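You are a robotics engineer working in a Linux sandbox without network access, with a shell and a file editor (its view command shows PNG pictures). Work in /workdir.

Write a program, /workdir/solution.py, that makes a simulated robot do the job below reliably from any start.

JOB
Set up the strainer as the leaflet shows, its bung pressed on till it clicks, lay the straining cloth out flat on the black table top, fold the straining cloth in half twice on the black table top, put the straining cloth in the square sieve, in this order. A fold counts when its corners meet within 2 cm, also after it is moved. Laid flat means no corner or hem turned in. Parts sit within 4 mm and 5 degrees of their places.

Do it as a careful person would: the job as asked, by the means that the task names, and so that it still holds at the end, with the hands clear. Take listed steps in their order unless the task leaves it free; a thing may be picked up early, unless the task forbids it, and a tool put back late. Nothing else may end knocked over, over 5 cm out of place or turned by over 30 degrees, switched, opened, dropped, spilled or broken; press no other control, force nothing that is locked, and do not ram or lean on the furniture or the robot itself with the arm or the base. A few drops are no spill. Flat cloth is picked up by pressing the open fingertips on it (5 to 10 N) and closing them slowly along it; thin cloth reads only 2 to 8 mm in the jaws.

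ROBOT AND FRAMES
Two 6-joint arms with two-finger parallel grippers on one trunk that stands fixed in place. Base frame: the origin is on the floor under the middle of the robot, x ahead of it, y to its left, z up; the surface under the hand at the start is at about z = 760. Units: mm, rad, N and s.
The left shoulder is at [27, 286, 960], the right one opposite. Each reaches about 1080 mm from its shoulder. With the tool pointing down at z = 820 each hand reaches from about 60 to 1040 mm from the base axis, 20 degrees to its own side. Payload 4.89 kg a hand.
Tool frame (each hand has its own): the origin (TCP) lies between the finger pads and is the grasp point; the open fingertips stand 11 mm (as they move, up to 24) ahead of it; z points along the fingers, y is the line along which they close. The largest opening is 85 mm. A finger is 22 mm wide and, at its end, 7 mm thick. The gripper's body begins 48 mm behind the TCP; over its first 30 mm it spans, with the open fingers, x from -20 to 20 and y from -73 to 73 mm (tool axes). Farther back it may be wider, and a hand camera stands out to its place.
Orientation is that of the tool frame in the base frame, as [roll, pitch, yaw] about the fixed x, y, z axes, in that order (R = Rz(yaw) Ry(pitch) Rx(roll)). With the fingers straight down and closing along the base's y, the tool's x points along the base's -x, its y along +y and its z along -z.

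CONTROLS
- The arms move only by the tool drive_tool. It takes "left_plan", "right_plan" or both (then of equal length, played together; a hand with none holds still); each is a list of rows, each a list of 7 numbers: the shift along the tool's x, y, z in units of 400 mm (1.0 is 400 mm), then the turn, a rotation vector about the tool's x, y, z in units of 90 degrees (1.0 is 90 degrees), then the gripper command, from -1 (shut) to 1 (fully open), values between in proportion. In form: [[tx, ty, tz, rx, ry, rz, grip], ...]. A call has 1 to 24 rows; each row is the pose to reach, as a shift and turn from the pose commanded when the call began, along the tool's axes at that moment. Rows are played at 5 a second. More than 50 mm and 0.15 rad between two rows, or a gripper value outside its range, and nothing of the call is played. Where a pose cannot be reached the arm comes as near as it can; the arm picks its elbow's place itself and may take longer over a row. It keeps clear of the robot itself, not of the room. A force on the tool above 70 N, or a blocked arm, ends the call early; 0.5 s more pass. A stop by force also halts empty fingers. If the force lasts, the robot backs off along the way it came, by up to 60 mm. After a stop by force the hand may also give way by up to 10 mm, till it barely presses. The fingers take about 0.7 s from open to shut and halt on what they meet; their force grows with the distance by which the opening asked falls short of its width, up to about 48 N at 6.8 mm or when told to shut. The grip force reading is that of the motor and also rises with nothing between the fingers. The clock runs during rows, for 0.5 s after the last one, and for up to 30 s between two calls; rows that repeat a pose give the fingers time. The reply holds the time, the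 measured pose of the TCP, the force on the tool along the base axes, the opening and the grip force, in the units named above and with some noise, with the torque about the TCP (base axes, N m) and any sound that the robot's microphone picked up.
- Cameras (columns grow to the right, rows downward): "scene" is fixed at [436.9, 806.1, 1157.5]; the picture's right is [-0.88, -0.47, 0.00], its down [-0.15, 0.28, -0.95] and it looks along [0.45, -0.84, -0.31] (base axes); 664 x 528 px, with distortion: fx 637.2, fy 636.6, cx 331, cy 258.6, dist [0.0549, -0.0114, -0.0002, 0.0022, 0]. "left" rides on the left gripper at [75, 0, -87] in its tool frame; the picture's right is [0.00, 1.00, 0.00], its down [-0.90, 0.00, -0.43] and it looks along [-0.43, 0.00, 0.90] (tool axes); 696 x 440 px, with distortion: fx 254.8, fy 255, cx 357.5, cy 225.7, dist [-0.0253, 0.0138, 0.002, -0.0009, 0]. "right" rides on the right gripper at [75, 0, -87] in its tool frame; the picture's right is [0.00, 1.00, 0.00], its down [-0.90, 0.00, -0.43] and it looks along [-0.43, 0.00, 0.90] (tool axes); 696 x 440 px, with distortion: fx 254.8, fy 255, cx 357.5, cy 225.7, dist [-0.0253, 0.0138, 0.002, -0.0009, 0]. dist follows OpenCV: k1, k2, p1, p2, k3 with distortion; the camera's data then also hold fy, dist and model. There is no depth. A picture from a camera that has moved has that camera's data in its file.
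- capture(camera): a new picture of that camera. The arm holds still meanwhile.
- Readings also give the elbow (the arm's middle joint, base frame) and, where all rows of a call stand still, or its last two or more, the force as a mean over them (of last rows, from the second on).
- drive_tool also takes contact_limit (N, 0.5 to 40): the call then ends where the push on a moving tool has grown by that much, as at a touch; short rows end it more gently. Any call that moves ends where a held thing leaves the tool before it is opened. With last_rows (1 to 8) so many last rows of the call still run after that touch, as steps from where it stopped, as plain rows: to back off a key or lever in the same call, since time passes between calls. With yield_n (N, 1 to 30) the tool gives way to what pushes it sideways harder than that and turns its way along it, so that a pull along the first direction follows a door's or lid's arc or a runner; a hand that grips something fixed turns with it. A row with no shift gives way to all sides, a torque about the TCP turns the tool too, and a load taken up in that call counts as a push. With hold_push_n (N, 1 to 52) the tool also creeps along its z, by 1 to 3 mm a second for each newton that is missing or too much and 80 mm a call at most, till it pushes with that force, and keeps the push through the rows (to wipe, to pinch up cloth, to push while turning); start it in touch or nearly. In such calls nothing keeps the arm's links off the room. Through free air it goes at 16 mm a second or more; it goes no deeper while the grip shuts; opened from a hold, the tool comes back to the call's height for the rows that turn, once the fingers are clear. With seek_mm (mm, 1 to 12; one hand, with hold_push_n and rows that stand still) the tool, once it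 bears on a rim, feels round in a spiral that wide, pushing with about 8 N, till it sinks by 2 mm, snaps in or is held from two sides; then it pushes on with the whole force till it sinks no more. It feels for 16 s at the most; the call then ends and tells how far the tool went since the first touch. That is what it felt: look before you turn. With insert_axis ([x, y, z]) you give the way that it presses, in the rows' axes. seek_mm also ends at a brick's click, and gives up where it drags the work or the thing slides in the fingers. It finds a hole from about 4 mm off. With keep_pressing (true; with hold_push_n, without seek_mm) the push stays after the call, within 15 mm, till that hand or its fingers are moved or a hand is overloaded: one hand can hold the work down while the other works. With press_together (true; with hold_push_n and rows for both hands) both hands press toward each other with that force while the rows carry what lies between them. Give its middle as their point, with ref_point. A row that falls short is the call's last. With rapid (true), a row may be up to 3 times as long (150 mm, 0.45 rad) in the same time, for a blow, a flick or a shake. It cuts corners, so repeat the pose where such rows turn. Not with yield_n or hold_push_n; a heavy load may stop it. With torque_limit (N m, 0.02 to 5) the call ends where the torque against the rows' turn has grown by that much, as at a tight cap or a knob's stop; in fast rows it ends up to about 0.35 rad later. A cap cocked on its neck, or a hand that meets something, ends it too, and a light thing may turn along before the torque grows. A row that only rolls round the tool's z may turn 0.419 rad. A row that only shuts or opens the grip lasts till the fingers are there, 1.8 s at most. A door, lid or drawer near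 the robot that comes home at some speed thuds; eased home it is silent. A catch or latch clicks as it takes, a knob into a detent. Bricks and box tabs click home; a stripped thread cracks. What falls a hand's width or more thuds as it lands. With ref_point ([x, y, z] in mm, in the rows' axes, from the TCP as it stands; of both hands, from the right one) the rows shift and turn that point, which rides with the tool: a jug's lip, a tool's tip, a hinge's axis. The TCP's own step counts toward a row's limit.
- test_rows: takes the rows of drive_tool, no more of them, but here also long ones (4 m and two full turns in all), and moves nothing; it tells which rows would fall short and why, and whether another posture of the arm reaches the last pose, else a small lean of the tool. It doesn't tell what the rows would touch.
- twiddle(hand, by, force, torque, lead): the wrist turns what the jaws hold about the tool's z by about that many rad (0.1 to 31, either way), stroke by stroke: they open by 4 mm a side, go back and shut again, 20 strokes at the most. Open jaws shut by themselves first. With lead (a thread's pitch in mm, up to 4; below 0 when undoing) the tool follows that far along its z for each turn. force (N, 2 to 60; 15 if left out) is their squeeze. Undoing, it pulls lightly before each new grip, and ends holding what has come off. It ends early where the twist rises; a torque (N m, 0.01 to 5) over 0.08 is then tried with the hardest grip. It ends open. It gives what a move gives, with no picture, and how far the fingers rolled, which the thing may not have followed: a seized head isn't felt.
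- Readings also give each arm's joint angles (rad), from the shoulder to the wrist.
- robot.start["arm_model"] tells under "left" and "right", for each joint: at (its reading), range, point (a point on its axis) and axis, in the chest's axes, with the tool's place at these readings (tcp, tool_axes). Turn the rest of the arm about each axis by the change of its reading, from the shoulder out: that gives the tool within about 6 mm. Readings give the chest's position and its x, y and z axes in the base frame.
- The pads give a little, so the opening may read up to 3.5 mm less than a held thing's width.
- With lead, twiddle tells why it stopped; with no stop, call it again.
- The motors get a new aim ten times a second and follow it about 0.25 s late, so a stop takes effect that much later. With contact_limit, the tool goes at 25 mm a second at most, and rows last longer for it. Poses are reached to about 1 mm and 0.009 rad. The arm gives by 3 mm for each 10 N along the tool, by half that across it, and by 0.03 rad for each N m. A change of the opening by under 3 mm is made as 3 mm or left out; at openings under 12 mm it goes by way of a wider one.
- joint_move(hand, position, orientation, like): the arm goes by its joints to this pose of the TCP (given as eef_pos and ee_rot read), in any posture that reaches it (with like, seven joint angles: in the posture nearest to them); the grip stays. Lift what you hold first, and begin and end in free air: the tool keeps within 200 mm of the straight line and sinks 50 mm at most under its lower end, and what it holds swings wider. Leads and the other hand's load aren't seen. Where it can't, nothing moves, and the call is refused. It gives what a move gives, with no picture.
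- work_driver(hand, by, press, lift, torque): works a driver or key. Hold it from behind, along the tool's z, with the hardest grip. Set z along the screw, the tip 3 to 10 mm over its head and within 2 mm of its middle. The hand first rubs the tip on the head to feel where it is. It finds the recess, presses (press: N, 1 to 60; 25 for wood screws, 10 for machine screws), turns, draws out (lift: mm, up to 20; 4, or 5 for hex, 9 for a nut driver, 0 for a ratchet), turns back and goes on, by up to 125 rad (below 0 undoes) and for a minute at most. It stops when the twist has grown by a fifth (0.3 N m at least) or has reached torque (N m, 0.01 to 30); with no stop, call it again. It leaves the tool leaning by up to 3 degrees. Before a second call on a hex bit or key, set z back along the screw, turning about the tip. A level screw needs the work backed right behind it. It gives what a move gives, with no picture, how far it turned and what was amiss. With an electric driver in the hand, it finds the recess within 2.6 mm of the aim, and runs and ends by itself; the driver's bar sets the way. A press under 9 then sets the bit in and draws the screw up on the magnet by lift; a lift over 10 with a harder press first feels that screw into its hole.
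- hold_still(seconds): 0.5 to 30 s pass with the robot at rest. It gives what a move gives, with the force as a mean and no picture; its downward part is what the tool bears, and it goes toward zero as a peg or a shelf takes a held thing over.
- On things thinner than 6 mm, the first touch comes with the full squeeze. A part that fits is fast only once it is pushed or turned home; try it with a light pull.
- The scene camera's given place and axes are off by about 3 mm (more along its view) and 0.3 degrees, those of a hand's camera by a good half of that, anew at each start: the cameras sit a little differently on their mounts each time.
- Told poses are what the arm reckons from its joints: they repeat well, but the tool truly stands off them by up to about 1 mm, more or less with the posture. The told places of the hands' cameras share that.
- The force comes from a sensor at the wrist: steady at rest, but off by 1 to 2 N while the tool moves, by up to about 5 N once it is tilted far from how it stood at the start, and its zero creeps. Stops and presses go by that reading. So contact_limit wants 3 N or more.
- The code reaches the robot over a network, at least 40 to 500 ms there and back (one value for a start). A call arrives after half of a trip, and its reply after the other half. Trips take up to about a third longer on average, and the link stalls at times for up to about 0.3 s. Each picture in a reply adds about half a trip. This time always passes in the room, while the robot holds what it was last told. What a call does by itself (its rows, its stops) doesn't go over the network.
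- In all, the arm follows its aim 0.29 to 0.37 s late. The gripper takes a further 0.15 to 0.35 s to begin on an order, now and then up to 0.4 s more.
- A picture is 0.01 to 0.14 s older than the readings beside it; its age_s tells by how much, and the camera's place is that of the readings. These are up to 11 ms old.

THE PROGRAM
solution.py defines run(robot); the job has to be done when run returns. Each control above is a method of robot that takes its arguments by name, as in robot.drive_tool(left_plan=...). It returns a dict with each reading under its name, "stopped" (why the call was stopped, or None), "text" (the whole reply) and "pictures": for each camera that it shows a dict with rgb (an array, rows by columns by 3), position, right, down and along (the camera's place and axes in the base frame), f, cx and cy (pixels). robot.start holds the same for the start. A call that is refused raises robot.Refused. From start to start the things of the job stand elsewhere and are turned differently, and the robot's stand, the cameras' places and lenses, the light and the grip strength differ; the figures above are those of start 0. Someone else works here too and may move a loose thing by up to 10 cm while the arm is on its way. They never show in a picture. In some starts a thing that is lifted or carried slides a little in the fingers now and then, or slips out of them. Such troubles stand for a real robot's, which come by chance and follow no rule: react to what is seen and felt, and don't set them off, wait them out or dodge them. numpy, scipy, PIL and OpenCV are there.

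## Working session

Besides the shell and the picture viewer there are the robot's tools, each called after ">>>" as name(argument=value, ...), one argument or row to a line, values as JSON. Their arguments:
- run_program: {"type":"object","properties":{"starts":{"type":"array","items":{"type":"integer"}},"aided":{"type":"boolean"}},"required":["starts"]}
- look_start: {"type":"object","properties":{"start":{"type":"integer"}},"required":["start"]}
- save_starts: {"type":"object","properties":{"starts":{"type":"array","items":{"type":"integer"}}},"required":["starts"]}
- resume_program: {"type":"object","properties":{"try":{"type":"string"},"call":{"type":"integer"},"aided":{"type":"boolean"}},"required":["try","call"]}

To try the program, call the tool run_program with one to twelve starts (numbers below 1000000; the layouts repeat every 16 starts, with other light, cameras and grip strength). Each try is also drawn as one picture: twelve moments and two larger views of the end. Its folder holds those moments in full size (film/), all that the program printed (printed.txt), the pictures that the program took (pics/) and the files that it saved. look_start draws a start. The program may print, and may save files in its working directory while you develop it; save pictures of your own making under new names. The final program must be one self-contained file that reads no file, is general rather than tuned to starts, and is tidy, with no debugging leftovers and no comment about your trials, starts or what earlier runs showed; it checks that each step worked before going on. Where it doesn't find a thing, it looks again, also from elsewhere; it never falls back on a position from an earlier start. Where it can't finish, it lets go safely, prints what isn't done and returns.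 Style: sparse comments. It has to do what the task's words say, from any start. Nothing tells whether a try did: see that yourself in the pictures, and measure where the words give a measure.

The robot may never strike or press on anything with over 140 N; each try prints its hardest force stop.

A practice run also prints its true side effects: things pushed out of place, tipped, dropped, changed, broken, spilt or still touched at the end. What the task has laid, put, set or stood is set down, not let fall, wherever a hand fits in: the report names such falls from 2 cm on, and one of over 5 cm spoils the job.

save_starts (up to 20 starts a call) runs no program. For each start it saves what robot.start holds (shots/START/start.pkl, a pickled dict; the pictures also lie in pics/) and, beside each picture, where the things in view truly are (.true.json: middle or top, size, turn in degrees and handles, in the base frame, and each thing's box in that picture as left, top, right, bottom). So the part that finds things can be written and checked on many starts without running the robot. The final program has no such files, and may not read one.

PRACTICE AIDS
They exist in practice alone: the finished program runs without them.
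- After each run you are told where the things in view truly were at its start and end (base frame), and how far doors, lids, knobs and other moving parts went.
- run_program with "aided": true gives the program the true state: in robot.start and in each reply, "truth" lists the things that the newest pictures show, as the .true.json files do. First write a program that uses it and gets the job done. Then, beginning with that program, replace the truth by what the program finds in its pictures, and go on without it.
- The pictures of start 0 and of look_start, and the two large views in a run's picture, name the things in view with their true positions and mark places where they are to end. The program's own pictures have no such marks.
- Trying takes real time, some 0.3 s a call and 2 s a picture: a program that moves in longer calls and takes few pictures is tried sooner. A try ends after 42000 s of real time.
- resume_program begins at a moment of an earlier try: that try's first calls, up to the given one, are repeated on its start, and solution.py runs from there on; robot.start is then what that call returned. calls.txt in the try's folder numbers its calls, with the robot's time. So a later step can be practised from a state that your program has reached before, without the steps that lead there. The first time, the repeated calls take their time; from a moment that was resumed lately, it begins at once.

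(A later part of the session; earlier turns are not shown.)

```bash
cd /workdir; cat dev/a_head.py dev/b_view.py dev/d_table.py
```

```text
"""Sets up the strainer, then spreads the straining cloth, folds it twice and puts it in the sieve."""
import itertools

import cv2
import numpy as np
from scipy import ndimage
from scipy.optimize import least_squares
from scipy.spatial.transform import Rotation

TABLE, TABLE_DEPTH = 760.0, 800.0
HANDS = ("left", "right")
OTHER = {"left": "right", "right": "left"}
UP = np.array([0.0, 0.0, 1.0])
CAMERA_AT = np.array([75.0, 0.0, -87.0])
CAMERA_AXES = np.array([[0.0, 1.0, 0.0], [-0.9026, 0.0, -0.4305], [-0.4305, 0.0, 0.9026]])

PAN_SIDE, PAN_HEIGHT = 221.0, 60.0
NOTCHES, NOTCH_WIDTH, NOTCH_FLOOR = (-70.0, 0.0, 70.0), 13.4, 38.0
NIPPLE_TOP = 19.0
BAR_LENGTH, BAR_WIDTH, BAR_HEIGHT, HEAD_LENGTH, HEAD_WIDTH = 241.0, 11.0, 10.5, 8.0, 20.0
SIEVE_SIDE, SIEVE_HEIGHT, SIEVE_WALL, SIEVE_BITE = 208.0, 36.0, 4.0, 20.0
CLOTH_SIDE, CLOTH_HEAP = 312.0, 75.0
BUNG_SIZE, BUNG_SEAT = 24.0, 18.5
BOARD_HEIGHT, RAIL_HEIGHT = 8.0, 16.0
BAR_ON_RAILS = TABLE + RAIL_HEIGHT + BAR_HEIGHT / 2


class GiveUp(Exception):
    """The job can't go on."""


class Mishap(Exception):
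    """A step went wrong; it may be tried again after a new look."""


class PanMoved(Mishap):
    pass


# ---------------------------------------------------------------- geometry

def wrap(a, period=2 * np.pi):
    return (a + period / 2) % period - period / 2


def unit(v):
    return np.asarray(v, float) / max(np.linalg.norm(v), 1e-9)


def norm(v):
    return float(np.linalg.norm(v))


def bearing(v):
    return float(np.arctan2(v[1], v[0]))


def toward(a):
    return np.array([np.cos(a), np.sin(a), 0.0])


def at(xy, z):
    return np.array([xy[0], xy[1], z], float)


def turn(rotvec):
    return Rotation.from_rotvec(rotvec).as_matrix()


def down(heading=0.0, lean=0.0, roll=0.0):
    """Fingers down with the camera behind them as seen along the heading.

    lean points the fingers along the heading, roll points them to its left."""
    return turn(UP * heading) @ turn([roll, 0, 0]) @ turn([0, -lean, 0]) @ np.diag([-1.0, 1.0, -1.0])


def heading_of(R):
    return bearing(R[:, 1]) - np.pi / 2


def tip_length(opening):
    return float(np.interp(opening, [0, 20, 40, 60, 85], [24.2, 24.2, 22.7, 19.0, 11.0]))


def square(centre, yaw, side, other=None):
    half = np.array([[1, 1], [-1, 1], [-1, -1], [1, -1]]) * [side / 2, (other or side) / 2]
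    return np.asarray(centre, float)[:2] + half @ turn(UP * yaw)[:2, :2].T


def box_corners(x, y, z):
    return np.array([[a, b, c] for a in x for b in y for c in z], float)


# ---------------------------------------------------------------- pictures

class View:
    """A picture, its camera, and the pixels that the gripper doesn't hide."""

    def __init__(self, pic, opening=None, mount=None):
        self.rgb = np.ascontiguousarray(pic["rgb"])
        u, _, vt = np.linalg.svd(np.array([pic["right"], pic["down"], pic["along"]], float))
        self.told = np.array(pic["position"], float), u @ vt
        self.K = np.array([[pic["f"], 0, pic["cx"]], [0, pic.get("fy", pic["f"]), pic["cy"]], [0, 0, 1.0]])
        self.dist = np.array(pic.get("dist", np.zeros(5)), float)
        self.remount(np.zeros(6) if mount is None else mount)
        self.clear = np.full(self.rgb.shape[:2], 255, np.uint8)
        self.clear[:3] = self.clear[-3:] = self.clear[:, :3] = self.clear[:, -3:] = 0
        if opening is not None:
            self.tool = self.told[1].T @ CAMERA_AXES
            self.tcp = self.told[0] - self.tool @ CAMERA_AT
            self.hide_gripper(opening)
        self.colour = self.balanced()
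        self.grey = self.colour.mean(2)

    def remount(self, mount):
        """Applies the camera's mounting error: a shift and a turn in its own axes."""
        pos, axes = self.told
        self.pos, self.axes = pos + mount[:3] @ axes, turn(mount[3:]) @ axes

    def hide(self, points, margin=9):
        hull = cv2.convexHull(np.clip(self.project(points), -2000, 2000).astype(np.int32))
        cv2.fillConvexPoly(self.clear, hull, 0)
        cv2.polylines(self.clear, [hull], True, 0, 2 * margin)

    def hide_gripper(self, opening):
        w, tip = opening / 2, tip_length(opening)
        for s in (-1, 1):
            pad = box_corners((-11, 11), (s * w, s * (w + 8)), (tip, tip - 38))
            back = box_corners((-13, 13), (s * (w + 2), s * (w + 18)), (tip - 22, tip - 48))
            joint = box_corners((-18, 18), (s * (w + 2), s * (w + 34)), (tip - 44, tip - 52))
            root = box_corners((-18, 18), (s * 10, s * 68), (-78,))
            for part in (pad, back, np.vstack([joint, root])):
                self.hide(self.tcp + part @ self.tool.T)
        self.hide(self.tcp + box_corners((-30, 25), (-30, 30), (-66, -90)) @ self.tool.T)
        if opening < 30:
            self.hide(self.tcp + box_corners((-18, 18), (-20, 20), (-26, -60)) @ self.tool.T)

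    def balanced(self):
        """The picture with the table's grey made neutral."""
        img = self.rgb.astype(np.float32)
        px = cv2.blur(img, (5, 5))[::4, ::4][self.clear[::4, ::4] > 0] + 1
        ratio = np.log(px / px.mean(1, keepdims=True))
        level = px.mean(1)
        plain = (np.ptp(ratio, axis=1) < 0.45) & (level > 25) & (level < np.percentile(level, 70))
        cast = np.median(ratio[plain], axis=0) if plain.sum() > 50 else np.zeros(3)
        return img * np.exp(-cast).astype(np.float32)

    def project(self, points):
        c = (np.asarray(points, float) - self.pos) @ self.axes.T
        depth = np.maximum(c[..., 2], 1e-3)
        x, y = np.clip(c[..., 0] / depth, -4, 4), np.clip(c[..., 1] / depth, -4, 4)
        k1, k2, p1, p2, k3 = self.dist
        r2 = np.minimum(x * x + y * y, 3.2)
        gain = 1 + r2 * (k1 + r2 * (k2 + r2 * k3))
        u = x * gain + 2 * p1 * x * y + p2 * (r2 + 2 * x * x)
        v = y * gain + p1 * (r2 + 2 * y * y) + 2 * p2 * x * y
        return np.stack([self.K[0, 0] * u + self.K[0, 2], self.K[1, 1] * v + self.K[1, 2]], -1)

    def rays(self, px):
        px = np.asarray(px, float)
        flat = cv2.undistortPoints(px.reshape(-1, 1, 2), self.K, self.dist).reshape(-1, 2)
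        d = np.c_[flat, np.ones(len(flat))] @ self.axes
        return (d / np.linalg.norm(d, axis=1, keepdims=True)).reshape(*px.shape[:-1], 3)

    def on_plane(self, px, z):
        d = self.rays(px)
        return self.pos + d * ((z - self.pos[2]) / np.minimum(d[..., 2:], -1e-3))

    def pick(self, image, px):
        px = np.asarray(px, np.float32)
        flat = px if px.ndim == 3 else px.reshape(1, -1, 2)
        out = cv2.remap(image, flat[..., 0], flat[..., 1], cv2.INTER_LINEAR)
        return out if px.ndim == 3 else out[0]

    def sample(self, image, points):
        return self.pick(image, self.project(points))

    def sees(self, points):
        return self.sample(self.clear, points) > 250

    def tint(self, channel):
        """How far one colour stands above the other two, as a share of the brightness."""
        img = cv2.GaussianBlur(self.colour, (0, 0), 0.7)
        return (img[..., channel] - np.delete(img, channel, 2).max(2)) / (img.max(2) + 15)


class Grid:
    """A raster over the table: rows run along x, columns along y."""

    def __init__(self, low, high, step):
        self.low, self.step = np.array(low[:2], float), step
        self.shape = tuple(int(n) for n in np.ceil((np.array(high[:2]) - self.low) / step))
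        self.xy = self.low + step * np.stack(np.indices(self.shape), -1)

    def plane(self, z):
        return np.dstack([self.xy, np.full(self.shape, z)])

    def cell(self, xy):
        return (np.asarray(xy, float)[..., :2] - self.low) / self.step

    def place(self, cell):
        return self.low + self.step * np.asarray(cell, float)

    def value(self, image, xy, outside=0):
        cells = np.moveaxis(np.atleast_2d(self.cell(xy)), -1, 0)
        return ndimage.map_coordinates(image, cells, order=0, cval=outside)

    def polygon(self, corners):
        mask = np.zeros(self.shape, np.uint8)
        cv2.fillPoly(mask, [np.round(self.cell(corners)[:, ::-1] * 16).astype(np.int32)], 1, shift=4)
        return mask > 0


def blobs(mask, least):
    """The mask's connected parts of at least so many pixels, the largest first."""
    count, labels, stats, _ = cv2.connectedComponentsWithStats(mask.astype(np.uint8))
    order = sorted(range(1, count), key=lambda i: -stats[i, cv2.CC_STAT_AREA])
    return [labels == i for i in order if stats[i, cv2.CC_STAT_AREA] >= least]


def disc(radius):
    return cv2.getStructuringElement(cv2.MORPH_ELLIPSE, (2 * int(radius) + 1,) * 2)


def morph(mask, how, radius):
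    return cv2.morphologyEx(mask.astype(np.uint8), how, disc(radius)) > 0


def find_edges(view, image, points, outward, reach):
    """For outline points: where the image falls off most steeply going outward, within reach pixels."""
    px = view.project(points)
    normal = view.project(points + outward) - px
    along = view.project(points + np.cross(UP, outward)) - px
    along /= np.linalg.norm(along, axis=1, keepdims=True) + 1e-9
    normal -= along * (normal * along).sum(1, keepdims=True)
    normal /= np.linalg.norm(normal, axis=1, keepdims=True) + 1e-9
    steps = np.arange(-reach - 1, reach + 1.01, 0.25)
    line = px[:, None] + steps[:, None] * normal[:, None]
    profile = sum(view.pick(image, line + k * along[:, None]) for k in (-1.5, -0.5, 0.5, 1.5)) / 4
    fall = -ndimage.gaussian_filter1d(profile, 2.5, axis=1, order=1, mode="nearest") * 4
    best = 4 + np.argmax(fall[:, 4:-4] * (1 - 0.4 * (steps[4:-4] / reach) ** 2), axis=1)
    rows = np.arange(len(px))
    for _ in range(3):
        best = np.clip(best + np.argmax([fall[rows, best + k] for k in (-1, 0, 1)], axis=0) - 1, 1, len(steps) - 2)
    a, b, c = (fall[rows, best + k] for k in (-1, 0, 1))
    offset = steps[best] + 0.25 * np.clip(0.5 * (a - c) / np.minimum(a - 2 * b + c, -1e-9), -1, 1)
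    seen = view.pick(view.clear, line).min(1) > 250
    return px + offset[:, None] * normal, normal, np.where(seen, b, np.nan)


def fit_outline(views, images, outline, start, spread, least, reaches, mount=None):
    """Fits outline(pose, view) -> (points, outward) to the pictures; with mount, the camera's place too.

    Returns the pose, the mount, and the share of the visible outline that lies on an edge."""
    n = len(start)
    # The last unknown is the number of pixels by which blur widens the outline.
    prior = np.r_[start, [] if mount is None else np.zeros(6), 0.0]
    spread = np.r_[spread, [] if mount is None else [2.5, 2.5, 4.0, 0.004, 0.004, 0.004], 0.4]
    x, share = np.r_[start, [] if mount is None else mount, 0.0], 0.0

    def misses(x):
        out = []
        for view, (px, normal, use) in zip(views, found):
            if mount is not None:
                view.remount(x[n:-1])
            out.append(((view.project(outline(x[:n], view)[0][use]) - px[use]) * normal[use]).sum(1))
        return np.concatenate(out) + x[-1]

    def cost(x):
        r = misses(x) / scale
        return np.r_[0.5 * np.sign(r) * np.sqrt(np.log1p(r * r)), (x - prior) / spread]

    for reach in reaches:
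        found, visible = [], 0
        for view, image in zip(views, images):
            px, normal, strength = find_edges(view, image, *outline(x[:n], view), reach)
            found.append((px, normal, np.nan_to_num(strength) > least))
            visible += np.isfinite(strength).sum()
        if sum(use.sum() for _, _, use in found) < 15:
            return x[:n], x[n:-1], 0.0
        scale = max(0.3, reach / 6)
        x = least_squares(cost, x, x_scale=spread, max_nfev=25).x
        share = (np.abs(misses(x)) < 1.0).sum() / visible
    _S["grow"] = x[-1]
    return x[:n], x[n:-1], share

# ---------------------------------------------------------------- the table

class Table:
    """What stands where on the table, as a map of heights."""

    def __init__(self):
        self.grid = Grid((150, -800), (1250, 850), 3.0)
        self.top = np.zeros(self.grid.shape, bool)
        self.things = {}
        self.leaflet = np.zeros(self.grid.shape)

    def mark(self, name, corners, height):
        self.things[name] = self.grid.polygon(corners), height

    def heights(self, without=(), margin=0.0):
        out = self.leaflet.copy()
        for name, (mask, height) in self.things.items():
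            if name not in without:
                out = np.maximum(out, mask * height)
        if margin:
            out = cv2.dilate(out, disc(np.ceil(margin / self.grid.step)))
        return TABLE + out

    def bare(self, without=()):
        return self.top & (self.heights(without) <= TABLE)

    def room(self, without=()):
        """The distance from each cell to the nearest thing or edge."""
        return ndimage.distance_transform_edt(np.pad(self.bare(without), 1))[1:-1, 1:-1] * self.grid.step

    def zone(self, view, without=()):
        """The pixels in which only the table top, the cloth or the things named can show."""
        rows, cols = np.indices(view.grey.shape)
        px = np.dstack([cols, rows])[::2, ::2].astype(float)
        heights = self.heights(("cloth", *without), 6.0)
        ok = self.grid.value(morph(self.top, cv2.MORPH_ERODE, 1), view.on_plane(px, TABLE))
        for z in TABLE + np.array([0.5, 20, 40, 60, 84]):
            ok &= self.grid.value(heights, view.on_plane(px, z), 0) < z
        return cv2.resize(ok.astype(np.uint8), view.grey.shape[::-1], interpolation=cv2.INTER_NEAREST) > 0

    def find_top(self, views):
        """The top ends toward the robot where the floor begins to show."""
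        grid = self.grid
        floor = []
        for v in views:
            c = cv2.GaussianBlur(v.colour, (0, 0), 1.0)
            floor.append(((c[..., 0] - c[..., 2]) / (c.mean(2) + 10) > 0.17) & (v.tint(0) < 0.25))
        shows = np.zeros(grid.shape, bool)
        for v, mask in zip(views, floor):
            shows |= common_mask([v], [mask], grid, TABLE)
        shows = morph(shows, cv2.MORPH_OPEN, 2)
        x, y = grid.xy[:, 0, 0], grid.xy[0, :, 1]
        middle = np.abs(y - 50) < 400
        rows = np.flatnonzero((shows[:, middle].mean(1) > 0.3) & (x < 560))
        if not len(rows):
            return False
        band = np.abs(x - x[rows[-1]]) < 40
        ends = [(y[j], x[np.flatnonzero(shows[:, j] & band)[-1]]) for j in np.flatnonzero(middle)
                if (shows[:, j] & band).any()]
        ends = np.array(ends)
        line = least_squares(lambda k: k[0] + k[1] * ends[:, 0] - ends[:, 1], [x[rows[-1]], 0], loss="cauchy", f_scale=3).x
        self.top = grid.xy[..., 0] > line[0] + line[1] * grid.xy[..., 1] + 4
        self.top &= grid.xy[..., 0] < line[0] + TABLE_DEPTH
        return True

    def trim_top(self):
        """Sideways, only the stretch that things stand on is known to be table."""
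        y = self.grid.xy[..., 1]
        taken = y[self.things["board"][0] | self.things["pan"][0]]
        self.top &= (y > taken.min()) & (y < taken.max() + 15)

    def find_board(self, views):
        grid = self.grid
        masks = [np.maximum(v.tint(2), v.tint(1)) > 0.1 for v in views]
        plane = grid.plane(TABLE + BOARD_HEIGHT)
        votes = sum((v.sample(v.tint(2), plane) > 0.12) * v.sees(plane) * 1.0 for v in views)
        blue = (votes > 0) & common_mask(views, [morph(m, cv2.MORPH_CLOSE, 8) for m in masks], grid, plane[0, 0, 2], 1)
        blue = morph(morph(blue & (grid.xy[..., 0] > grid.xy[self.top][:, 0].min()), cv2.MORPH_OPEN, 2), cv2.MORPH_CLOSE, 6)
        found = blobs(blue, 25000 / grid.step ** 2)
        if not found:
            return False
        self.mark("board", cv2.boxPoints(cv2.minAreaRect(grid.xy[found[0]].astype(np.float32))), RAIL_HEIGHT)
        return True

    def find_leaflet(self, views):
        """The leaflet's foot is the long straight step from the dark table to white paper."""
        grid = self.grid
        plane = grid.plane(TABLE + 2)
        total, count = np.zeros(grid.shape, np.float32), np.zeros(grid.shape, np.float32)
        for v in views:
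            level = np.log(v.sample(whiteness(v), plane) + 20)
            seen = morph(v.sees(plane), cv2.MORPH_ERODE, 3)
            total += np.clip(np.roll(level, -2, 0) - np.roll(level, 2, 0), 0, 0.7) * seen
            count += seen
        step = total / np.maximum(count, 1) * (grid.xy[..., 0] < grid.xy[self.top][:, 0].max() - 60)
        step *= grid.xy[..., 0] > 560
        best = (0.3, None, 0.0)
        for yaw in np.radians(np.arange(-20, 21, 1.0)):
            kernel = np.zeros((151, 151), np.float32)
            ends = 75 + np.outer([-1, 1], toward(yaw + np.pi / 2)[:2]) * 210 / grid.step
            cv2.line(kernel, *(tuple(int(round(16 * c)) for c in e[::-1]) for e in ends), 1.0, 1, shift=4)
            score = cv2.filter2D(step.astype(np.float32), -1, kernel / kernel.sum())
            cell = np.unravel_index(np.argmax(score), grid.shape)
            if score[cell] > best[0]:
                best = score[cell], grid.place(cell), yaw
        if best[1] is None:
            return False
        behind, aside = np.moveaxis((grid.xy - best[1]) @ turn(UP * best[2])[:2, :2], -1, 0)
        self.leaflet = np.clip(behind * 2.0 + 12, 0, 270) * ((behind > -4) & (np.abs(aside) < 222))
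        return True

    def cloth_in(self, views):
        """The cloth's footprint on the map, or None."""
        masks = [cloth_mask(v, self.zone(v)) for v in views]
        found = blobs(morph(common_mask(views, masks, self.grid, TABLE + 4, 1), cv2.MORPH_OPEN, 1), 8000 / self.grid.step ** 2)
        return found[0] if found else None
```

```bash
cd /workdir; cat dev/g_outline.py dev/e_arms.py
```

```text
# ---------------------------------------------------------------- the cloth in pictures

def fit_line(points):
    """A point on the line through points, and its direction from the first to the last."""
    middle = points.mean(0)
    d = np.linalg.svd(points - middle, full_matrices=False)[2][0]
    return middle, d * np.sign(d @ (points[-1] - points[0]))


def cross(a, b):
    return a[..., 0] * b[..., 1] - a[..., 1] * b[..., 0]


def crossing(a, b):
    return a[0] + a[1] * cross(b[0] - a[0], b[1]) / (cross(a[1], b[1]) or 1e-9)


class Corner:
    """A point of the outline where it turns sharply, and how much it looks like one of the cloth's own corners."""

    def __init__(self, outline, index):
        self.index = index
        runs = [outline.stretch(index, index + s * 160) for s in (1, -1)]
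        lines = [fit_line(run[3:20]) for run in runs]
        self.tip, self.blunt = outline.points[index], norm(crossing(*lines) - outline.points[index])
        if self.blunt < 12:
            self.tip = (self.tip + crossing(*lines)) / 2
        self.angle = np.degrees(np.arccos(np.clip(lines[0][1] @ lines[1][1], -1, 1)))
        self.inward = at(unit(lines[0][1] + lines[1][1]), 0)
        self.straight = []
        for run, (middle, d) in zip(runs, lines):
            off = np.abs(cross(run - middle, d)) - 0.08 * np.linalg.norm(run - self.tip, axis=1)
            self.straight.append(outline.SPACING * (3 + np.argmax(np.r_[off[3:] > 1.5, True])))
        inside = self.tip + np.array([a * lines[0][1] + b * lines[1][1]
                                      for a in range(6, 50, 3) for b in range(6, 56 - a, 3)])
        inside = np.c_[inside, np.full(len(inside), TABLE + 2)]
        levels = [np.log(v.sample(v.grey, inside) + 10) for v in outline.views if v.sees(inside).all()]
        self.rough = np.mean([level.std() for level in levels]) if levels else 0.1
        self.quality = np.exp(-0.5 * ((self.angle - 90) / 16) ** 2 - max(self.blunt - 3, 0) / 8 - self.rough / 0.15)
        self.quality *= np.clip(min(self.straight) / 70, 0.4, 1)


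class Outline:
    """The cloth's outline on a level, as evenly spaced points, anticlockwise."""

    SPACING = 2.0

    def __init__(self, views, grid, blob, unknown):
        self.views = views
        contour = max(cv2.findContours(blob.astype(np.uint8), cv2.RETR_EXTERNAL, cv2.CHAIN_APPROX_NONE)[0], key=len)
        points = ndimage.gaussian_filter1d(grid.place(contour[:, 0, ::-1]), 1.0, axis=0, mode="wrap")
        self.area = cross(points, np.roll(points, -1, 0)).sum() / 2
        points, self.area = points[::int(np.sign(self.area))], abs(self.area)
        way = np.r_[0, np.cumsum(np.linalg.norm(np.diff(points, axis=0), axis=1))]
        self.points = np.stack([np.interp(np.arange(0, way[-1], self.SPACING), way, c) for c in points.T], 1)
        self.cut = grid.value(morph(unknown, cv2.MORPH_DILATE, 3), self.points, True)
        self.middle = (self.points.min(0) + self.points.max(0)) / 2

    @classmethod
    def find(cls, views, zones, masks, near, z=TABLE + 2):
        grid = Grid(near[:2] - 450, near[:2] + 450, 1.25)
        plane = grid.plane(z)
        seen = np.array([v.sample((zone & (v.clear > 0)).astype(np.uint8) * 255, plane) > 250 for v, zone in zip(views, zones)])
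        hit = np.array([v.sample(mask.astype(np.uint8) * 255, plane) > 127 for v, mask in zip(views, masks)])
        found = blobs(morph((hit | ~seen).all(0) & seen.any(0), cv2.MORPH_OPEN, 1), 4000 / grid.step ** 2)
        return cls(views, grid, found[0], ~seen.any(0)) if found else None

    def stretch(self, first, last):
        return self.points[np.arange(first, last, 1 if last > first else -1) % len(self.points)]

    def corners(self):
        ahead, behind = (np.roll(self.points, s * 12, 0) - self.points for s in (-1, 1))
        inner = np.arctan2(cross(ahead, behind), (ahead * behind).sum(1)) % (2 * np.pi)
        sharpest = (inner == ndimage.minimum_filter1d(inner, 21, mode="wrap")) & (inner < np.radians(145))
        return [Corner(self, i) for i in np.flatnonzero(sharpest & ~ndimage.maximum_filter1d(self.cut, 15, mode="wrap"))]

    def hem(self, corner, sense):
        """The outline from a corner on, for as long as it runs without a kink."""
        run = self.stretch(corner.index, corner.index + sense * 165)
        heading = np.unwrap(np.arctan2(*(run[8:] - run[:-8]).T[::-1]))
        kink = np.abs(heading[8:] - heading[:-8]) > 0.5
        kink |= np.abs(heading[8:] - heading[4]) > 0.8
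        kink[:6] = False
        return run[:10 + np.argmax(np.r_[kink, True])]

    def sag(self, a, b):
        """How far the outline strays from the straight line between two corners, the shorter way round."""
        count = len(self.points)
        run = self.stretch(a.index, a.index + int(wrap(b.index - a.index, count)))
        return np.abs(cross(run - a.tip, unit(b.tip - a.tip))).max()

    def quad(self):
        """The four corners of the best quadrilateral, how far the outline misses each, and its worst stray."""
        box = cv2.boxPoints(cv2.minAreaRect(self.points.astype(np.float32)))
        box = box[np.argsort([bearing(c - box.mean(0)) for c in box])]
        ends = [int(np.argmax(self.points @ (unit(c - box[k - 1]) + unit(c - box[(k + 1) % 4])))) for k, c in enumerate(box)]
        sides = [self.stretch(a, a + max((b - a) % len(self.points), 12)) for a, b in zip(ends, np.roll(ends, -1))]
        lines = [[fit_line(part) for part in (side[4:][:len(side) // 3 + 2], side[:-4][-len(side) // 3 - 2:])] for side in sides]
        corners = np.array([crossing(lines[k - 1][1], lines[k][0]) for k in range(4)])
        blunt = np.array([np.linalg.norm(self.points - c, axis=1).min() for c in corners])
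        stray = max(np.abs(cross(side - corners[k], unit(corners[(k + 1) % 4] - corners[k]))).max() for k, side in enumerate(sides))
        return corners, blunt, stray


def side_lengths(corners):
    return np.linalg.norm(np.roll(corners, -1, 0) - corners, axis=1)

# ---------------------------------------------------------------- the arms

def gripper_points(opening):
    """Points on the skin of the gripper and its camera, in the tool's frame."""
    w, tip = opening / 2, tip_length(opening)
    layers = [(tip, 11, w, w + 7), (tip - 22, 12, w, w + 14), (tip - 44, 16, w, w + 26), (tip - 62, 20, 0, max(w + 31, 52))]
    points = [[x, s * y, z] for z, half, inner, outer in layers for s in (-1, 1)
              for x in (-half, 0, half) for y in np.linspace(inner, outer, 3)]
    ring = np.array([toward(a) for a in np.arange(12) * np.pi / 6])
    camera = box_corners((50, 75, 98), (-24, 0, 24), (-72, -115))
    return np.vstack([points, ring * 44 - UP * 75, ring * 46 - UP * 140, ring * 62 - UP * 200, camera])


class Arms:
    def __init__(self, robot, table):
        self.robot, self.table = robot, table
        self.now = robot.start
        self.asked = {h: 85.0 if self.width(h) > 83 else self.width(h) for h in HANDS}
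        self.mount = {h: np.zeros(6) for h in HANDS}
        self.load = {h: np.zeros((0, 3)) for h in HANDS}
        self.sounds = ""
        chest = np.array(robot.start["chest position"], float)
        self.base = {h: chest + robot.start["arm_model"][h]["point"][0] for h in HANDS}

    def pos(self, hand):
        return np.array(self.now[hand + "_eef_pos"], float)

    def rot(self, hand):
        return Rotation.from_euler("xyz", self.now[hand + "_ee_rot"]).as_matrix()

    def width(self, hand):
        return self.now[hand + "_gripper_width"]

    def holds(self, hand):
        return self.width(hand) > self.asked[hand] + 0.4 and self.now[hand + "_grasp_force"] > 8

    def tip(self, hand):
        return self.pos(hand) + self.rot(hand)[:, 2] * tip_length(self.width(hand))

    def force(self, hand):
        return np.array(self.now[hand + "_ft_force"], float)

    def torque(self, hand):
        return np.array(self.now[hand + "_wrist_torque"], float)

    def look(self, camera):
        view = View(self.robot.capture(camera=camera)["pictures"][camera], self.width(camera), self.mount[camera]) if camera in HANDS else View(self.robot.capture(camera=camera)["pictures"][camera])
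        return view

    def hide_hand(self, view, hand):
        p, R = self.pos(hand), self.rot(hand)
        points = gripper_points(self.width(hand))
        wrist = np.array([toward(a) for a in np.arange(12) * np.pi / 6]) * 70 - UP * 290
        for part in (points[points[:, 2] > -45], np.vstack([points[points[:, 2] < -30], wrist])):
            view.hide(p + part @ R.T, 3)

    def rest(self, seconds=0.5):
        self.now = self.robot.hold_still(seconds=seconds)

    def azimuth(self, hand, p, R):
        """The direction of the arm's plane."""
        wrist = p - 242 * R[:, 2] - self.base[hand]
        aside = np.arcsin(min(133 / max(norm(wrist[:2]), 1), 1))
        return bearing(wrist) + (aside if hand == "left" else -aside)

    def slack(self, hand, p, R):
        """How many mm, roughly, the pose lies within the arm's reach; below 0 if outside."""
        wrist = p - 242 * R[:, 2] - self.base[hand]
        azimuth = self.azimuth(hand, p, R)
        out, across = toward(azimuth), toward(azimuth + np.pi / 2)
        elbow_side = wrist - 100 * unit(np.cross(R[:, 2], across))
        span = np.hypot(elbow_side @ out, elbow_side[2])
        twist = abs(wrap(heading_of(R) - azimuth))
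        return min(803 - span, span - 200, 400 * (2.9 - twist))

    def clearance(self, p, R, points, heights):
        world = p + points @ R.T
        return float((world[:, 2] - self.table.grid.value(heights, world, TABLE)).min())

    def plans(self, paths):
        plans = {}
        for hand, path in paths.items():
            p0, R0, rotvec, rows = self.pos(hand), self.rot(hand), np.zeros(3), []
            for p, R, opening in path:
                short = Rotation.from_matrix(R0.T @ R).as_rotvec()
                rotvec = min((short, short - 2 * np.pi * unit(short)), key=lambda v, last=rotvec: norm(v - last))
                rows.append(np.r_[R0.T @ (p - p0) / 400, rotvec / (np.pi / 2), np.clip(opening / 42.5 - 1, -1, 1)].tolist())
            plans[hand + "_plan"] = rows
        return plans

    def reaches(self, ways):
        """Whether the hands can go through these waypoints together."""
        paths = self.rows(ways, 250.0, 0.9)
        count = max(len(path) for path in paths.values())
        picks = np.unique(np.linspace(0, count - 1, 24).round().astype(int))
        try:
            reply = self.robot.test_rows(**self.plans({h: [path[k] for k in picks] for h, path in paths.items()}))
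        except self.robot.Refused:
            return False
        return "fall short" not in reply["text"]

    def play(self, paths, **options):
        """Runs lists of (position, rotation, opening). True if a touch ended them."""
        count = max(len(path) for path in paths.values())
        for first in range(0, count, 24):
            part = {hand: [path[min(k, len(path) - 1)] for k in range(first, min(first + 24, count))]
                    for hand, path in paths.items()}
            plans = self.plans(part)
            self.asked.update({hand: rows[-1][2] for hand, rows in part.items()})
            try:
                self.now = self.robot.drive_tool(**plans, **options)
            except self.robot.Refused as refusal:
                self.rest()
                raise Mishap(f"a move was refused: {refusal}")
            self.sounds += " ".join(line for line in self.now["text"].splitlines() if line.startswith("heard"))
            why = self.now["stopped"]
            if why and ("as much as was asked" in why or "seek_mm" in options):
                return True
            if why:
                raise Mishap(why)
            for hand, path in paths.items():
                goal = path[min(first + 24, len(path)) - 1][0]
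                if any(key.startswith(hand + " hand out of reach") for key in self.now) and norm(self.pos(hand) - goal) > 10:
                    raise Mishap(f"the {hand} hand can't get there")
        return False

    def rows(self, ways, step, angle=0.13):
        """Even rows through each hand's waypoints (position, rotation, opening); None keeps a value."""
        paths = {hand: [] for hand in ways}
        last = {hand: (self.pos(hand), self.rot(hand), self.asked[hand]) for hand in ways}
        for stage in zip(*ways.values()):
            legs, count = {}, 1
            for hand, way in zip(ways, stage):
                p0, R0, _ = last[hand]
                way = (*way, None, None)[:3]
                p, R, opening = (old if new is None else new for old, new in zip(last[hand], way))
                p = np.asarray(p, float)
                a0, a1 = self.azimuth(hand, p0, R0), self.azimuth(hand, p, R)
                swing = wrap(heading_of(R) - a1) - wrap(heading_of(R0) - a0) + wrap(a1 - a0)
                tilt = Rotation.from_matrix(R0.T @ turn(-UP * swing) @ R).as_rotvec()
                legs[hand], last[hand] = (p0, R0, p, swing, tilt, opening), (p, R, opening)
                count = max(count, norm(p - p0) / step, np.hypot(swing, norm(tilt)) / angle)
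            count = int(np.ceil(count))
            for hand, (p0, R0, p, swing, tilt, opening) in legs.items():
                paths[hand] += [(p0 + (p - p0) * f, turn(UP * swing * f) @ R0 @ turn(tilt * f), opening)
                                for f in np.arange(1, count + 1) / count]
        return paths

    def move_all(self, ways, step=44.0, **options):
        return self.play(self.rows(ways, step), **options)

    def move(self, hand, p=None, R=None, opening=None, step=44.0, **options):
        return self.move_all({hand: [(p, R, opening)]}, step, **options)

    def settle(self, hand, p, R):
        for _ in range(3):
            if norm(self.pos(hand) - p) < 0.45 and Rotation.from_matrix(R.T @ self.rot(hand)).magnitude() < 0.0025:
                return
            self.move(hand, p, R)

    def jaws(self, hand, opening):
        self.play({hand: [(self.pos(hand), self.rot(hand), opening)] * 3})

    def route(self, hand, p, R, opening=None, margin=18.0):
        """Waypoints up, across at the least height that clears everything, and down."""
        p0, R0 = self.pos(hand), self.rot(hand)
        opening = self.asked[hand] if opening is None else opening
        points = np.vstack([gripper_points(max(opening, self.width(hand))), self.load[hand]])
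        heights = self.table.heights(margin=12)
        level = self.rows({hand: [(at(p, p0[2]), R)]}, 20.0)[hand]
        z = p0[2] + margin - min(self.clearance(q, Q, points, heights) for q, Q, _ in level + [(p0, R0, 0)])
        if z <= min(p0[2], p[2]):
            return [(p0, R0), (p, R, opening), (p,)]
        return [(at(p0, max(z, p0[2])), R0), (at(p, max(z, p[2])), R, opening), (p,)]

    def travel(self, hand, p, R, opening=None, step=44.0):
        self.give_way(OTHER[hand], p)
        self.move_all({hand: self.route(hand, p, R, opening)}, step)
        if norm(self.pos(hand) - p) > 4:
            self.move(hand, p, R, step=step)
        if norm(self.pos(hand) - p) > 8:
            raise Mishap(f"the {hand} hand doesn't get to its place")

    def home(self, hand):
        return at(self.base[hand] + [380, 40 if hand == "left" else -40, 0], TABLE + 270), down()

    def park(self, hand):
        if norm(self.pos(hand) - self.home(hand)[0]) > 20:
            self.move_all({hand: self.route(hand, *self.home(hand), margin=40)})

    def give_way(self, hand, p):
        """Parks an idle hand that is near where the other one is going."""
        side = 1 if hand == "left" else -1
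        inner = min(side * self.pos(hand)[1], side * self.base[hand][1])
        if not self.holds(hand) and inner - max(side * p[1], side * self.pos(OTHER[hand])[1]) < 330:
            self.park(hand)

    def eye_pose(self, hand, target, heading, height, ahead, lean=0.0):
        """A pose with the camera so far over and behind the target, or as near to that as is safe."""
        heights, points = self.table.heights(margin=12), gripper_points(85)
        inward = unit(at(self.base[hand] - target, 0))
        for back in np.arange(0, 260, 15.0):
            R = down(heading, lean)
            p = target + UP * height - toward(heading) * ahead + inward * back - R @ CAMERA_AT
            if self.slack(hand, p, R) > 0 and self.clearance(p, R, points, heights) > 25:
                return p, R
        return None

    def inspect(self, hand, target, heading, height, ahead, opening=85.0):
        for change in (0, 0.5, -0.5, 1.0, -1.0, np.pi):
            pose = self.eye_pose(hand, np.asarray(target, float)[:3], heading + change, height, ahead)
            if pose is not None:
                self.travel(hand, *pose, opening)
                return self.look(hand)
        raise Mishap(f"the {hand} hand can't look there")
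```

```bash
cd /workdir; cat dev/h_cloth.py
```

```text
# ---------------------------------------------------------------- the cloth

def on_tips(tip, R, opening=0.0):
    """The tool's position with the lowest edge of its fingertips at the height of tip, about that point."""
    return tip - R[:, 2] * tip_length(opening) + UP * (11 * abs(R[2, 0]) + 8 * abs(R[2, 1]))


class Job(Strainer):
    """Spreads the cloth, folds it twice and lays it in the sieve."""

    def __init__(self, robot):
        super().__init__(robot)
        self.folds = self.smoothed = self.missed_pinches = 0
        self.pleat = {}
        self.rng = np.random.default_rng(0)
        self.cloth = np.array([600.0, 50.0, TABLE])

    # ------------------------------------------------------------ looking

    def outline_in(self, views):
        zones = [self.table.zone(v, ("board",)) for v in views]
        outline = Outline.find(views, zones, [cloth_mask(v, zone) for v, zone in zip(views, zones)], self.cloth)
        if outline is not None:
            self.cloth = at(outline.middle, TABLE)
            self.table.mark("cloth", outline.points, CLOTH_HEAP)
        return outline

    def see_cloth(self):
        """The cloth's outline from above, through both hands' cameras."""
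        arms = self.arms
        for attempt in range(4):
            aim = self.cloth
            poses = {h: arms.eye_pose(h, aim + [0, s * 115, 0], 0.0, 440, 95) for h, s in zip(HANDS, (1, -1))}
            poses = {h: pose or arms.home(h) for h, pose in poses.items()}
            arms.move_all({h: arms.route(h, *pose, 85.0) for h, pose in poses.items()})
            _S["tag"] = "see"
            outline = self.outline_in([arms.look(h) for h in HANDS])
            if outline is None:
                self.cloth = np.array([600.0, 50.0, TABLE])
                self.outline_in(self.overview(self.rng.uniform(-40, 40)))
            elif not outline.cut.any() or norm(self.cloth - aim) < 30 or attempt == 3:
                return outline
        raise Mishap("the cloth can't be seen on the table")

    # ------------------------------------------------------------ moves

    def ground(self, q):
        return float(self.table.grid.value(self.table.heights(("cloth",), 30), q, TABLE)[0])

    def reach_for(self, spots, hands=None):
        """Brings the hands over one or two spots: place, direction across which the fingers close, opening."""
        arms = self.arms
        heights = self.table.heights(("cloth", "board"), 8)
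        orders = hands or (HANDS, HANDS[::-1])
        options = []
        for order in orders:
            choices = []
            for hand, (tip, inward, opening) in zip(order, spots):
                points = gripper_points(opening)
                poses = [(down(bearing(inward) + flip, lean), flip + 3 * abs(lean))
                         for flip in (0, np.pi) for lean in (0, 0.15, 0.3, -0.15, -0.3)]
                poses = [(on_tips(tip, R, opening), R, cost) for R, cost in poses]
                choices.append([(hand, p, R, opening, cost + norm((p - arms.base[hand])[:2]) / 50) for p, R, cost in poses
                                if arms.slack(hand, p, R) > 0 and arms.clearance(p, R, points, heights) > -1])
            options += itertools.product(*choices)
        for option in sorted(options, key=lambda option: sum(cost for *_, cost in option))[:40]:
            ways = {hand: arms.route(hand, p + UP * 60, R, opening) + [(p + UP * 14,)] for hand, p, R, opening, _ in option}
            if len(ways) == 1:
                arms.give_way(OTHER[option[0][0]], option[0][1])
            if arms.reaches(ways):
                arms.move_all({hand: way[:-1] for hand, way in ways.items()})
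                return {hand: (p, R) for hand, p, R, *_ in option}
        raise Mishap("no way to reach the cloth")

    def touch(self, poses):
        self.arms.move_all({h: [(p + UP * 14, R)] for h, (p, R) in poses.items()}, 25.0)
        self.arms.move_all({h: [(p - UP * 8, R)] for h, (p, R) in poses.items()}, 4.0, contact_limit=4)

    def press(self, openings, force):
        """Runs each hand's fingers through some openings while their tips bear on the cloth."""
        arms = self.arms
        # Rows that don't move would each wait for the fingers.
        arms.play({h: [(arms.pos(h) + arms.rot(h)[:, 0] * 0.3 * (k % 2) * (k < len(steps) - 2), arms.rot(h), opening)
                       for k, opening in enumerate(steps)] for h, steps in openings.items()}, hold_push_n=force)

    def pinch(self, poses):
        arms = self.arms
        self.pleat = {h: arms.asked[h] for h in poses}
        closing = np.arange(max(self.pleat.values()) - 4, 12.5, -4)
        self.touch(poses)
        self.press({h: np.minimum([85] * 4 + list(closing) + [0] * 5, arms.asked[h]) for h in poses}, 7)
        arms.move_all({h: [(arms.pos(h) + UP * 10,)] for h in poses})
        print("pinched", [(h, arms.width(h)) for h in poses])
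        self.missed_pinches = 0 if all(arms.holds(h) for h in poses) else self.missed_pinches + 1
        self.check_hold(poses)

    def check_hold(self, hands):
        if not all(self.arms.holds(h) for h in hands):
            raise Mishap("the cloth isn't in the fingers")

    def unpinch(self, hands, force=4):
        """Sets a pinch down and opens it along the table, which takes its pleat out."""
        arms = self.arms
        arms.move_all({h: [(arms.pos(h) - UP * 25,)] for h in hands}, 4.0, contact_limit=4)
        opening = np.arange(13, max(self.pleat.values()) + 4, 4.0)
        self.press({h: np.minimum([0] * 3 + list(opening) + [85] * 3, self.pleat[h] + 4) for h in hands}, force)
        arms.move_all({h: [(arms.pos(h) + UP * 70,)] for h in hands}, 15.0)

    def runway(self, size, lead_in, yaws, near=(520.0, 30.0)):
        """The middle of the best place for laying down a rectangle, and the direction in which to draw it there."""
        table, grid = self.table, self.table.grid
        free = table.room(("cloth",)).astype(np.float32)
        unsafe = (~table.top | (table.heights(("cloth", "board"), 10) > TABLE)).astype(np.float32)
        cost = 0.05 * np.linalg.norm(grid.xy - near, axis=2)
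        half = norm(size) / 2 + lead_in + grid.step
        window = Grid((-half, -half), (half, half), grid.step)
        best = None
        for k, yaw in enumerate(yaws):
            body = window.polygon(square((0, 0), yaw, *size)).astype(np.uint8)
            lead = window.polygon(square(-toward(yaw) * (size[0] + lead_in) / 2, yaw, lead_in, size[1]))
            taken = cv2.filter2D((free == 0).astype(np.float32), -1, body / body.sum())
            score = np.minimum(cv2.erode(free, body), 40) - 600 * taken - cost - 2 * k
            score -= 60 * cv2.filter2D(unsafe, -1, lead / lead.sum())
            cell = np.unravel_index(np.argmax(score), grid.shape)
            if best is None or score[cell] > best[0]:
                best = score[cell], at(grid.place(cell), TABLE), toward(yaw)
        return best[1:]

    def lay_ways(self, grips, end, way, hang, drag, leans, low=6.0):
        """Waypoints that draw the hanging cloth down along the table.

        grips: each hand's offset and rotation; leans: how far the fingers point back at first and at last."""
        sweep = 0.16 * hang
        stages = [(hang + drag, hang + 15), (hang - sweep + 12, hang - sweep), (32, low + 20), (0, low)]
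        ways = {hand: [] for hand in grips}
        for hand, (offset, R) in grips.items():
            for (back, height), lean in zip(stages, np.repeat(leans, 2)):
                tilted = turn(np.cross(UP, way) * lean) @ R
                ways[hand].append((on_tips(end + offset - way * back + UP * height, tilted), tilted))
        return ways

    def lay(self, ways):
        self.arms.move_all({hand: way[:1] for hand, way in ways.items()}, 20.0)
        self.check_hold(ways)
        self.arms.move_all({hand: way[1:] for hand, way in ways.items()}, 14.0)
        self.check_hold(ways)

    def hang_pair(self, start, way, hang, headings, most):
        """Lifts the cloth to hang from both hands, taut and across the way. Returns their grips."""
        arms = self.arms
        span = norm(arms.tip("left") - arms.tip("right")) - 8
        middle = (arms.tip("left") + arms.tip("right")) / 2
        line = unit(at(arms.tip("left") - arms.tip("right"), 0))
        across = np.cross(UP, way) * np.sign(np.cross(UP, way)[1])
        swing = wrap(bearing(across) - bearing(line))
        rots = {h: turn(UP * swing) @ arms.rot(h) for h in HANDS}
        swings = {}
        for h, s in zip(HANDS, (1, -1)):
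            now, there = arms.azimuth(h, arms.pos(h), arms.rot(h)), arms.azimuth(h, start + s * across * 100, down())
            twist = wrap(heading_of(arms.rot(h)) - now) + wrap(now - there)
            swings[h] = swing + (wrap(headings[h] - heading_of(rots[h]), np.pi) if headings else 0)
            swings[h] = np.clip(twist + swings[h], -2.65, 2.65) - twist
        rots = {h: turn(UP * swings[h]) @ arms.rot(h) for h in HANDS}

        def stage(centre, height, d, span, rots):
            return {h: (on_tips(at(centre, TABLE + height) + s * d * span / 2, rots[h]), rots[h]) for h, s in zip(HANDS, (1, -1))}

        stages = [stage(middle, hang * 0.6, line, span, {h: arms.rot(h) for h in HANDS})]
        for f in (0.25, 0.5, 0.75, 1.0):
            between = {h: turn(UP * swings[h] * f) @ arms.rot(h) for h in HANDS}
            stages.append(stage(middle + (start - middle) * f, (hang + 15) * min(0.6 + 0.8 * f, 1), turn(UP * swing * f) @ line, span, between))
        arms.move_all({h: [s[h] for s in stages] for h in HANDS}, 20.0)
        self.check_hold(HANDS)
        taut = stage(start, hang + 15, across, max(most, span + 20), rots)
        arms.move_all({h: [taut[h]] for h in HANDS}, 3.0, contact_limit=3.5)
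        span = norm(arms.tip("left") - arms.tip("right")) - 5
        print("span", span, "hang", hang)
        peek(self, "hang")
        return {h: (s * across * span / 2, rots[h]) for h, s in zip(HANDS, (1, -1))}

    def put_cloth_down(self):
        arms = self.arms
        hands = [h for h in HANDS if arms.holds(h)]
        if hands:
            middle = np.mean([arms.tip(h) for h in hands], axis=0)
            offsets = {h: at(arms.tip(h) - middle, 0) * 0.9 for h in hands}
            size = 2 * np.abs(list(offsets.values())).max(0)[:2] + 160
            self.cloth = at(self.free_spot(size, [0.0], ("cloth",), middle, hands)[0], TABLE)
            self.table.things.pop("cloth", None)
            for hand in set(HANDS) - set(hands):
                arms.move(hand, at(arms.pos(hand), max(arms.pos(hand)[2], TABLE + 150)))
                arms.give_way(hand, self.cloth)
            arms.move_all({h: arms.route(h, on_tips(self.cloth + offsets[h] + UP * 20, arms.rot(h)), arms.rot(h))
                           for h in hands}, 20.0)
            self.unpinch(hands)

    def recover(self):
        if not any(len(load) for load in self.arms.load.values()) and self.sieve is not None:
            try:
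                self.arms.rest()
                self.put_cloth_down()
            except Mishap as mishap:
                print("while setting the cloth down:", mishap)
        super().recover()

    # ------------------------------------------------------------ spreading

    def corner_spot(self, corner):
        """A neat corner is taken near its tip, which leaves a small pleat and spares a layer below."""
        deep = np.interp(corner.quality, [0.1, 0.4], [8, 0]) + min(self.missed_pinches, 3) * 4 + self.rng.uniform(0, 2)
        q = at(corner.tip, 0) + corner.inward * (15 + deep)
        return at(q, self.ground(q)), corner.inward, 26 + 1.6 * deep

    def lay_sheet(self, inward, by_corners=True):
        """Lays out what both hands have pinched, drawing it toward the robot or away from it."""
        centre, way = self.runway((CLOTH_SIDE, CLOTH_SIDE), 80, np.pi * inward + np.radians([0, 8, -8, 16, -16, 25, -25]))
        end, hang, drag = centre + way * (CLOTH_SIDE / 2 - 12), CLOTH_SIDE - 12, 85
        across = np.cross(UP, way) * np.sign(np.cross(UP, way)[1])
        headings = {h: bearing(-s * across - way * by_corners) for h, s in zip(HANDS, (1, -1))}
        grips = self.hang_pair(centre, way, hang, headings, 420)
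        hang += np.clip(0.4 * (230 - 2 * norm(grips["left"][0])), 0, 80)
        self.lay(self.lay_ways(grips, end, way, hang, drag, (0.45 * inward, 0)))
        self.cloth = centre
        self.unpinch(HANDS)

    def draw_out(self, corner):
        """Hangs the cloth from one point and draws it out long, which brings a corner out at its far end."""
        arms = self.arms
        poses = self.reach_for([self.corner_spot(corner)], (("left",), ("right",)))
        (hand,) = poses
        side = 1 if hand == "left" else -1
        arms.park(OTHER[hand])
        self.pinch(poses)
        self.cloth, way = self.runway((440, 200), 110, side * np.radians([120, 140, 100, 160, 80, 60]))
        ways = self.lay_ways({hand: (0, down(bearing(-way)))}, self.cloth + way * 170, way, 415, 80, (0.8, 0))
        arms.move(hand, at((2 * arms.pos(hand) + ways[hand][0][0]) / 3, TABLE + 280), step=25.0)
        self.lay(ways)
        self.unpinch([hand])

    def smooth(self, corners):
        """Strokes opposite corners apart with the fingertips."""
        arms = self.arms
        for a, b in ((corners[0], corners[2]), (corners[1], corners[3])):
            d = at(unit(b - a), 0)
            pull = np.clip((CLOTH_SIDE * np.sqrt(2) - norm(b - a)) / 2 + 6, 8, 30)
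            spots = [at(a, 0) + d * 38, at(b, 0) - d * 38]
            poses = self.reach_for([(at(q, self.ground(q)), s * d, 0.0) for q, s in zip(spots, (1, -1))])
            self.touch(poses)
            outward = {h: unit(at(arms.pos(h) - arms.pos(OTHER[h]), 0)) for h in HANDS}
            arms.play({h: [(arms.pos(h) + outward[h] * x, arms.rot(h), 0.0) for x in np.r_[0, 0, np.arange(0, pull + 1, 3)]]
                       for h in HANDS}, hold_push_n=4)
            arms.move_all({h: [(arms.pos(h) + UP * 50,)] for h in HANDS}, 15.0)

    def spread(self, outline):
        """One round of work on a cloth that isn't flat yet."""
        self.table.mark("cloth", outline.points, CLOTH_HEAP)
        corners, blunt, stray = outline.quad()
        if side_lengths(corners).min() > 255 and outline.area > 0.8 * CLOTH_SIDE ** 2 and blunt.max() < 12 and self.smoothed < 3:
            self.smoothed += 1
            print("ACT smooth")
            return self.smooth(corners)
        self.smoothed = 0
        found = outline.corners()
        if not found:
            raise Mishap("no corner of the cloth shows")

        def pair_merit(pair):
            a, b = pair
            apart = np.interp(norm(a.tip - b.tip), [190, 265, 322, 350], [0, 1, 1, 0])
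            return (a.quality + 0.06) * (b.quality + 0.06) * apart * np.interp(outline.sag(a, b), [14, 60], [1, 0.15])

        pair = max(itertools.combinations(found, 2), key=pair_merit, default=None)
        corner, hem = max(((c, outline.hem(c, s)) for c in found for s in (1, -1)),
                          key=lambda o: o[0].quality * min(norm(o[1][-1] - o[0].tip), 240))
        print("corners", [(c.tip.astype(int).tolist(), round(c.quality, 2)) for c in found], pair and pair_merit(pair), norm(hem[-1] - corner.tip))
        if pair is not None and pair_merit(pair) > 0.035:
            print("ACT pair", pair[0].tip, pair[1].tip)
            spots, by_corners = [self.corner_spot(c) for c in pair], True
        elif corner.quality > 0.15 and norm(hem[-1] - corner.tip) > 95:
            print("ACT hem", corner.tip, hem[-1])
            spots, by_corners = self.hem_spots(corner, hem), False
        else:
            print("ACT cone")
            return self.draw_out(max(found, key=lambda c: (c.quality + 0.02) * norm(c.tip - outline.middle)))
        self.pinch(self.reach_for(spots))
        # Drawn toward the side on which its held hem lies, the cloth keeps the same face up.
        line, outward = self.arms.tip("left") - self.arms.tip("right"), -(spots[0][1] + spots[1][1])
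        outward = outward if by_corners else (spots[0][0] + spots[1][0])[:2] / 2 - outline.points.mean(0)
        self.lay_sheet(cross(line, outward) > 0, by_corners)

    def hem_spots(self, corner, hem):
        """A corner and the farthest place on one of its hems."""
        middle, d = fit_line(hem[-22:-4])
        side = np.array([-d[1], d[0]]) * np.sign(cross(hem[12] - hem[0], corner.inward))
        q = at(middle + d * max(0, 108 - norm(middle - corner.tip)) + side * 22, 0)
        first = at(corner.tip, 0) + corner.inward * 30
        line = unit(q - first)
        return [(at(first, self.ground(first)), line, 38), (at(q, self.ground(q)), -line, 38)]

    # ------------------------------------------------------------ folding

    def fold(self, corners, k, opening):
        """Pinches the middles of sides k and k + 2, lifts the cloth so that it hangs doubled, and lays it down."""
        arms = self.arms
        a, b = ((corners[i] + corners[(i + 1) % 4]) / 2 for i in (k, k + 2))
        d = at(unit(b - a), 0)
        self.pinch(self.reach_for([(at(a, TABLE) + d * 22, d, opening), (at(b, TABLE) - d * 22, -d, opening)]))
        hang, drag = CLOTH_SIDE / 2 - opening / 2, 55
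        centre, way = self.runway((CLOTH_SIDE / 2 + 60, norm(b - a)), drag, np.pi + np.radians([0, 10, -10, 20, -20]), (500.0, 60.0))
        end = centre + way * (CLOTH_SIDE / 4 - 30)
        grips = self.hang_pair(end - way * (hang + drag), way, hang, None, norm(b - a) - 20)
        self.lay(self.lay_ways(grips, end, way, hang, drag, (0, 0.7), 4.0))
        arms.play({h: [(arms.pos(h), arms.rot(h), x) for x in (14, 26, 26)] for h in HANDS})
        arms.move_all({h: [(arms.pos(h) + way * 30 + UP * 10,), (arms.pos(h) + way * 40 + UP * 80,)] for h in HANDS}, 12.0)
        self.cloth = end - way * CLOTH_SIDE / 4

    def cloth_step(self):
        outline = self.see_cloth()
        corners, blunt, stray = outline.quad()
        sides = side_lengths(corners)
        print("quad", corners.round().tolist(), sides.round(), blunt.round(), round(stray, 1), round(outline.area / CLOTH_SIDE ** 2, 3), outline.cut.mean())
        neat = blunt.max() < 7 and stray < 11 and not outline.cut.any()
        long = int(sides[1] + sides[3] > sides[0] + sides[2])
        if neat and sides.min() > CLOTH_SIDE - 13 and outline.area > 0.94 * CLOTH_SIDE ** 2:
            print("ACT fold 1")
            along = np.abs(np.diff(corners, axis=0)[:2, 0])
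            self.fold(corners, int(along[1] > along[0]), 38)
            self.folds = 1
        elif neat and self.folds == 1 and np.abs(np.roll(sides, long) / CLOTH_SIDE - [1, 0.5, 1, 0.5]).max() < 0.045:
            print("ACT fold 2")
            self.fold(corners, long, 50)
            self.folds = 2
        elif self.folds == 2:
            return True
        else:
            self.folds = 0
            self.spread(outline)
        return False

    def do_cloth(self):
        self.table.mark("sieve", square(self.sieve, self.sieve[3], SIEVE_SIDE), self.sieve[2] - TABLE + 2)
        if "cloth" in self.table.things:
            self.cloth = at(self.table.grid.xy[self.table.things["cloth"][0]].mean(0), TABLE)
        self.persist("the cloth", self.cloth_step, _S.get("rounds", 30))
```

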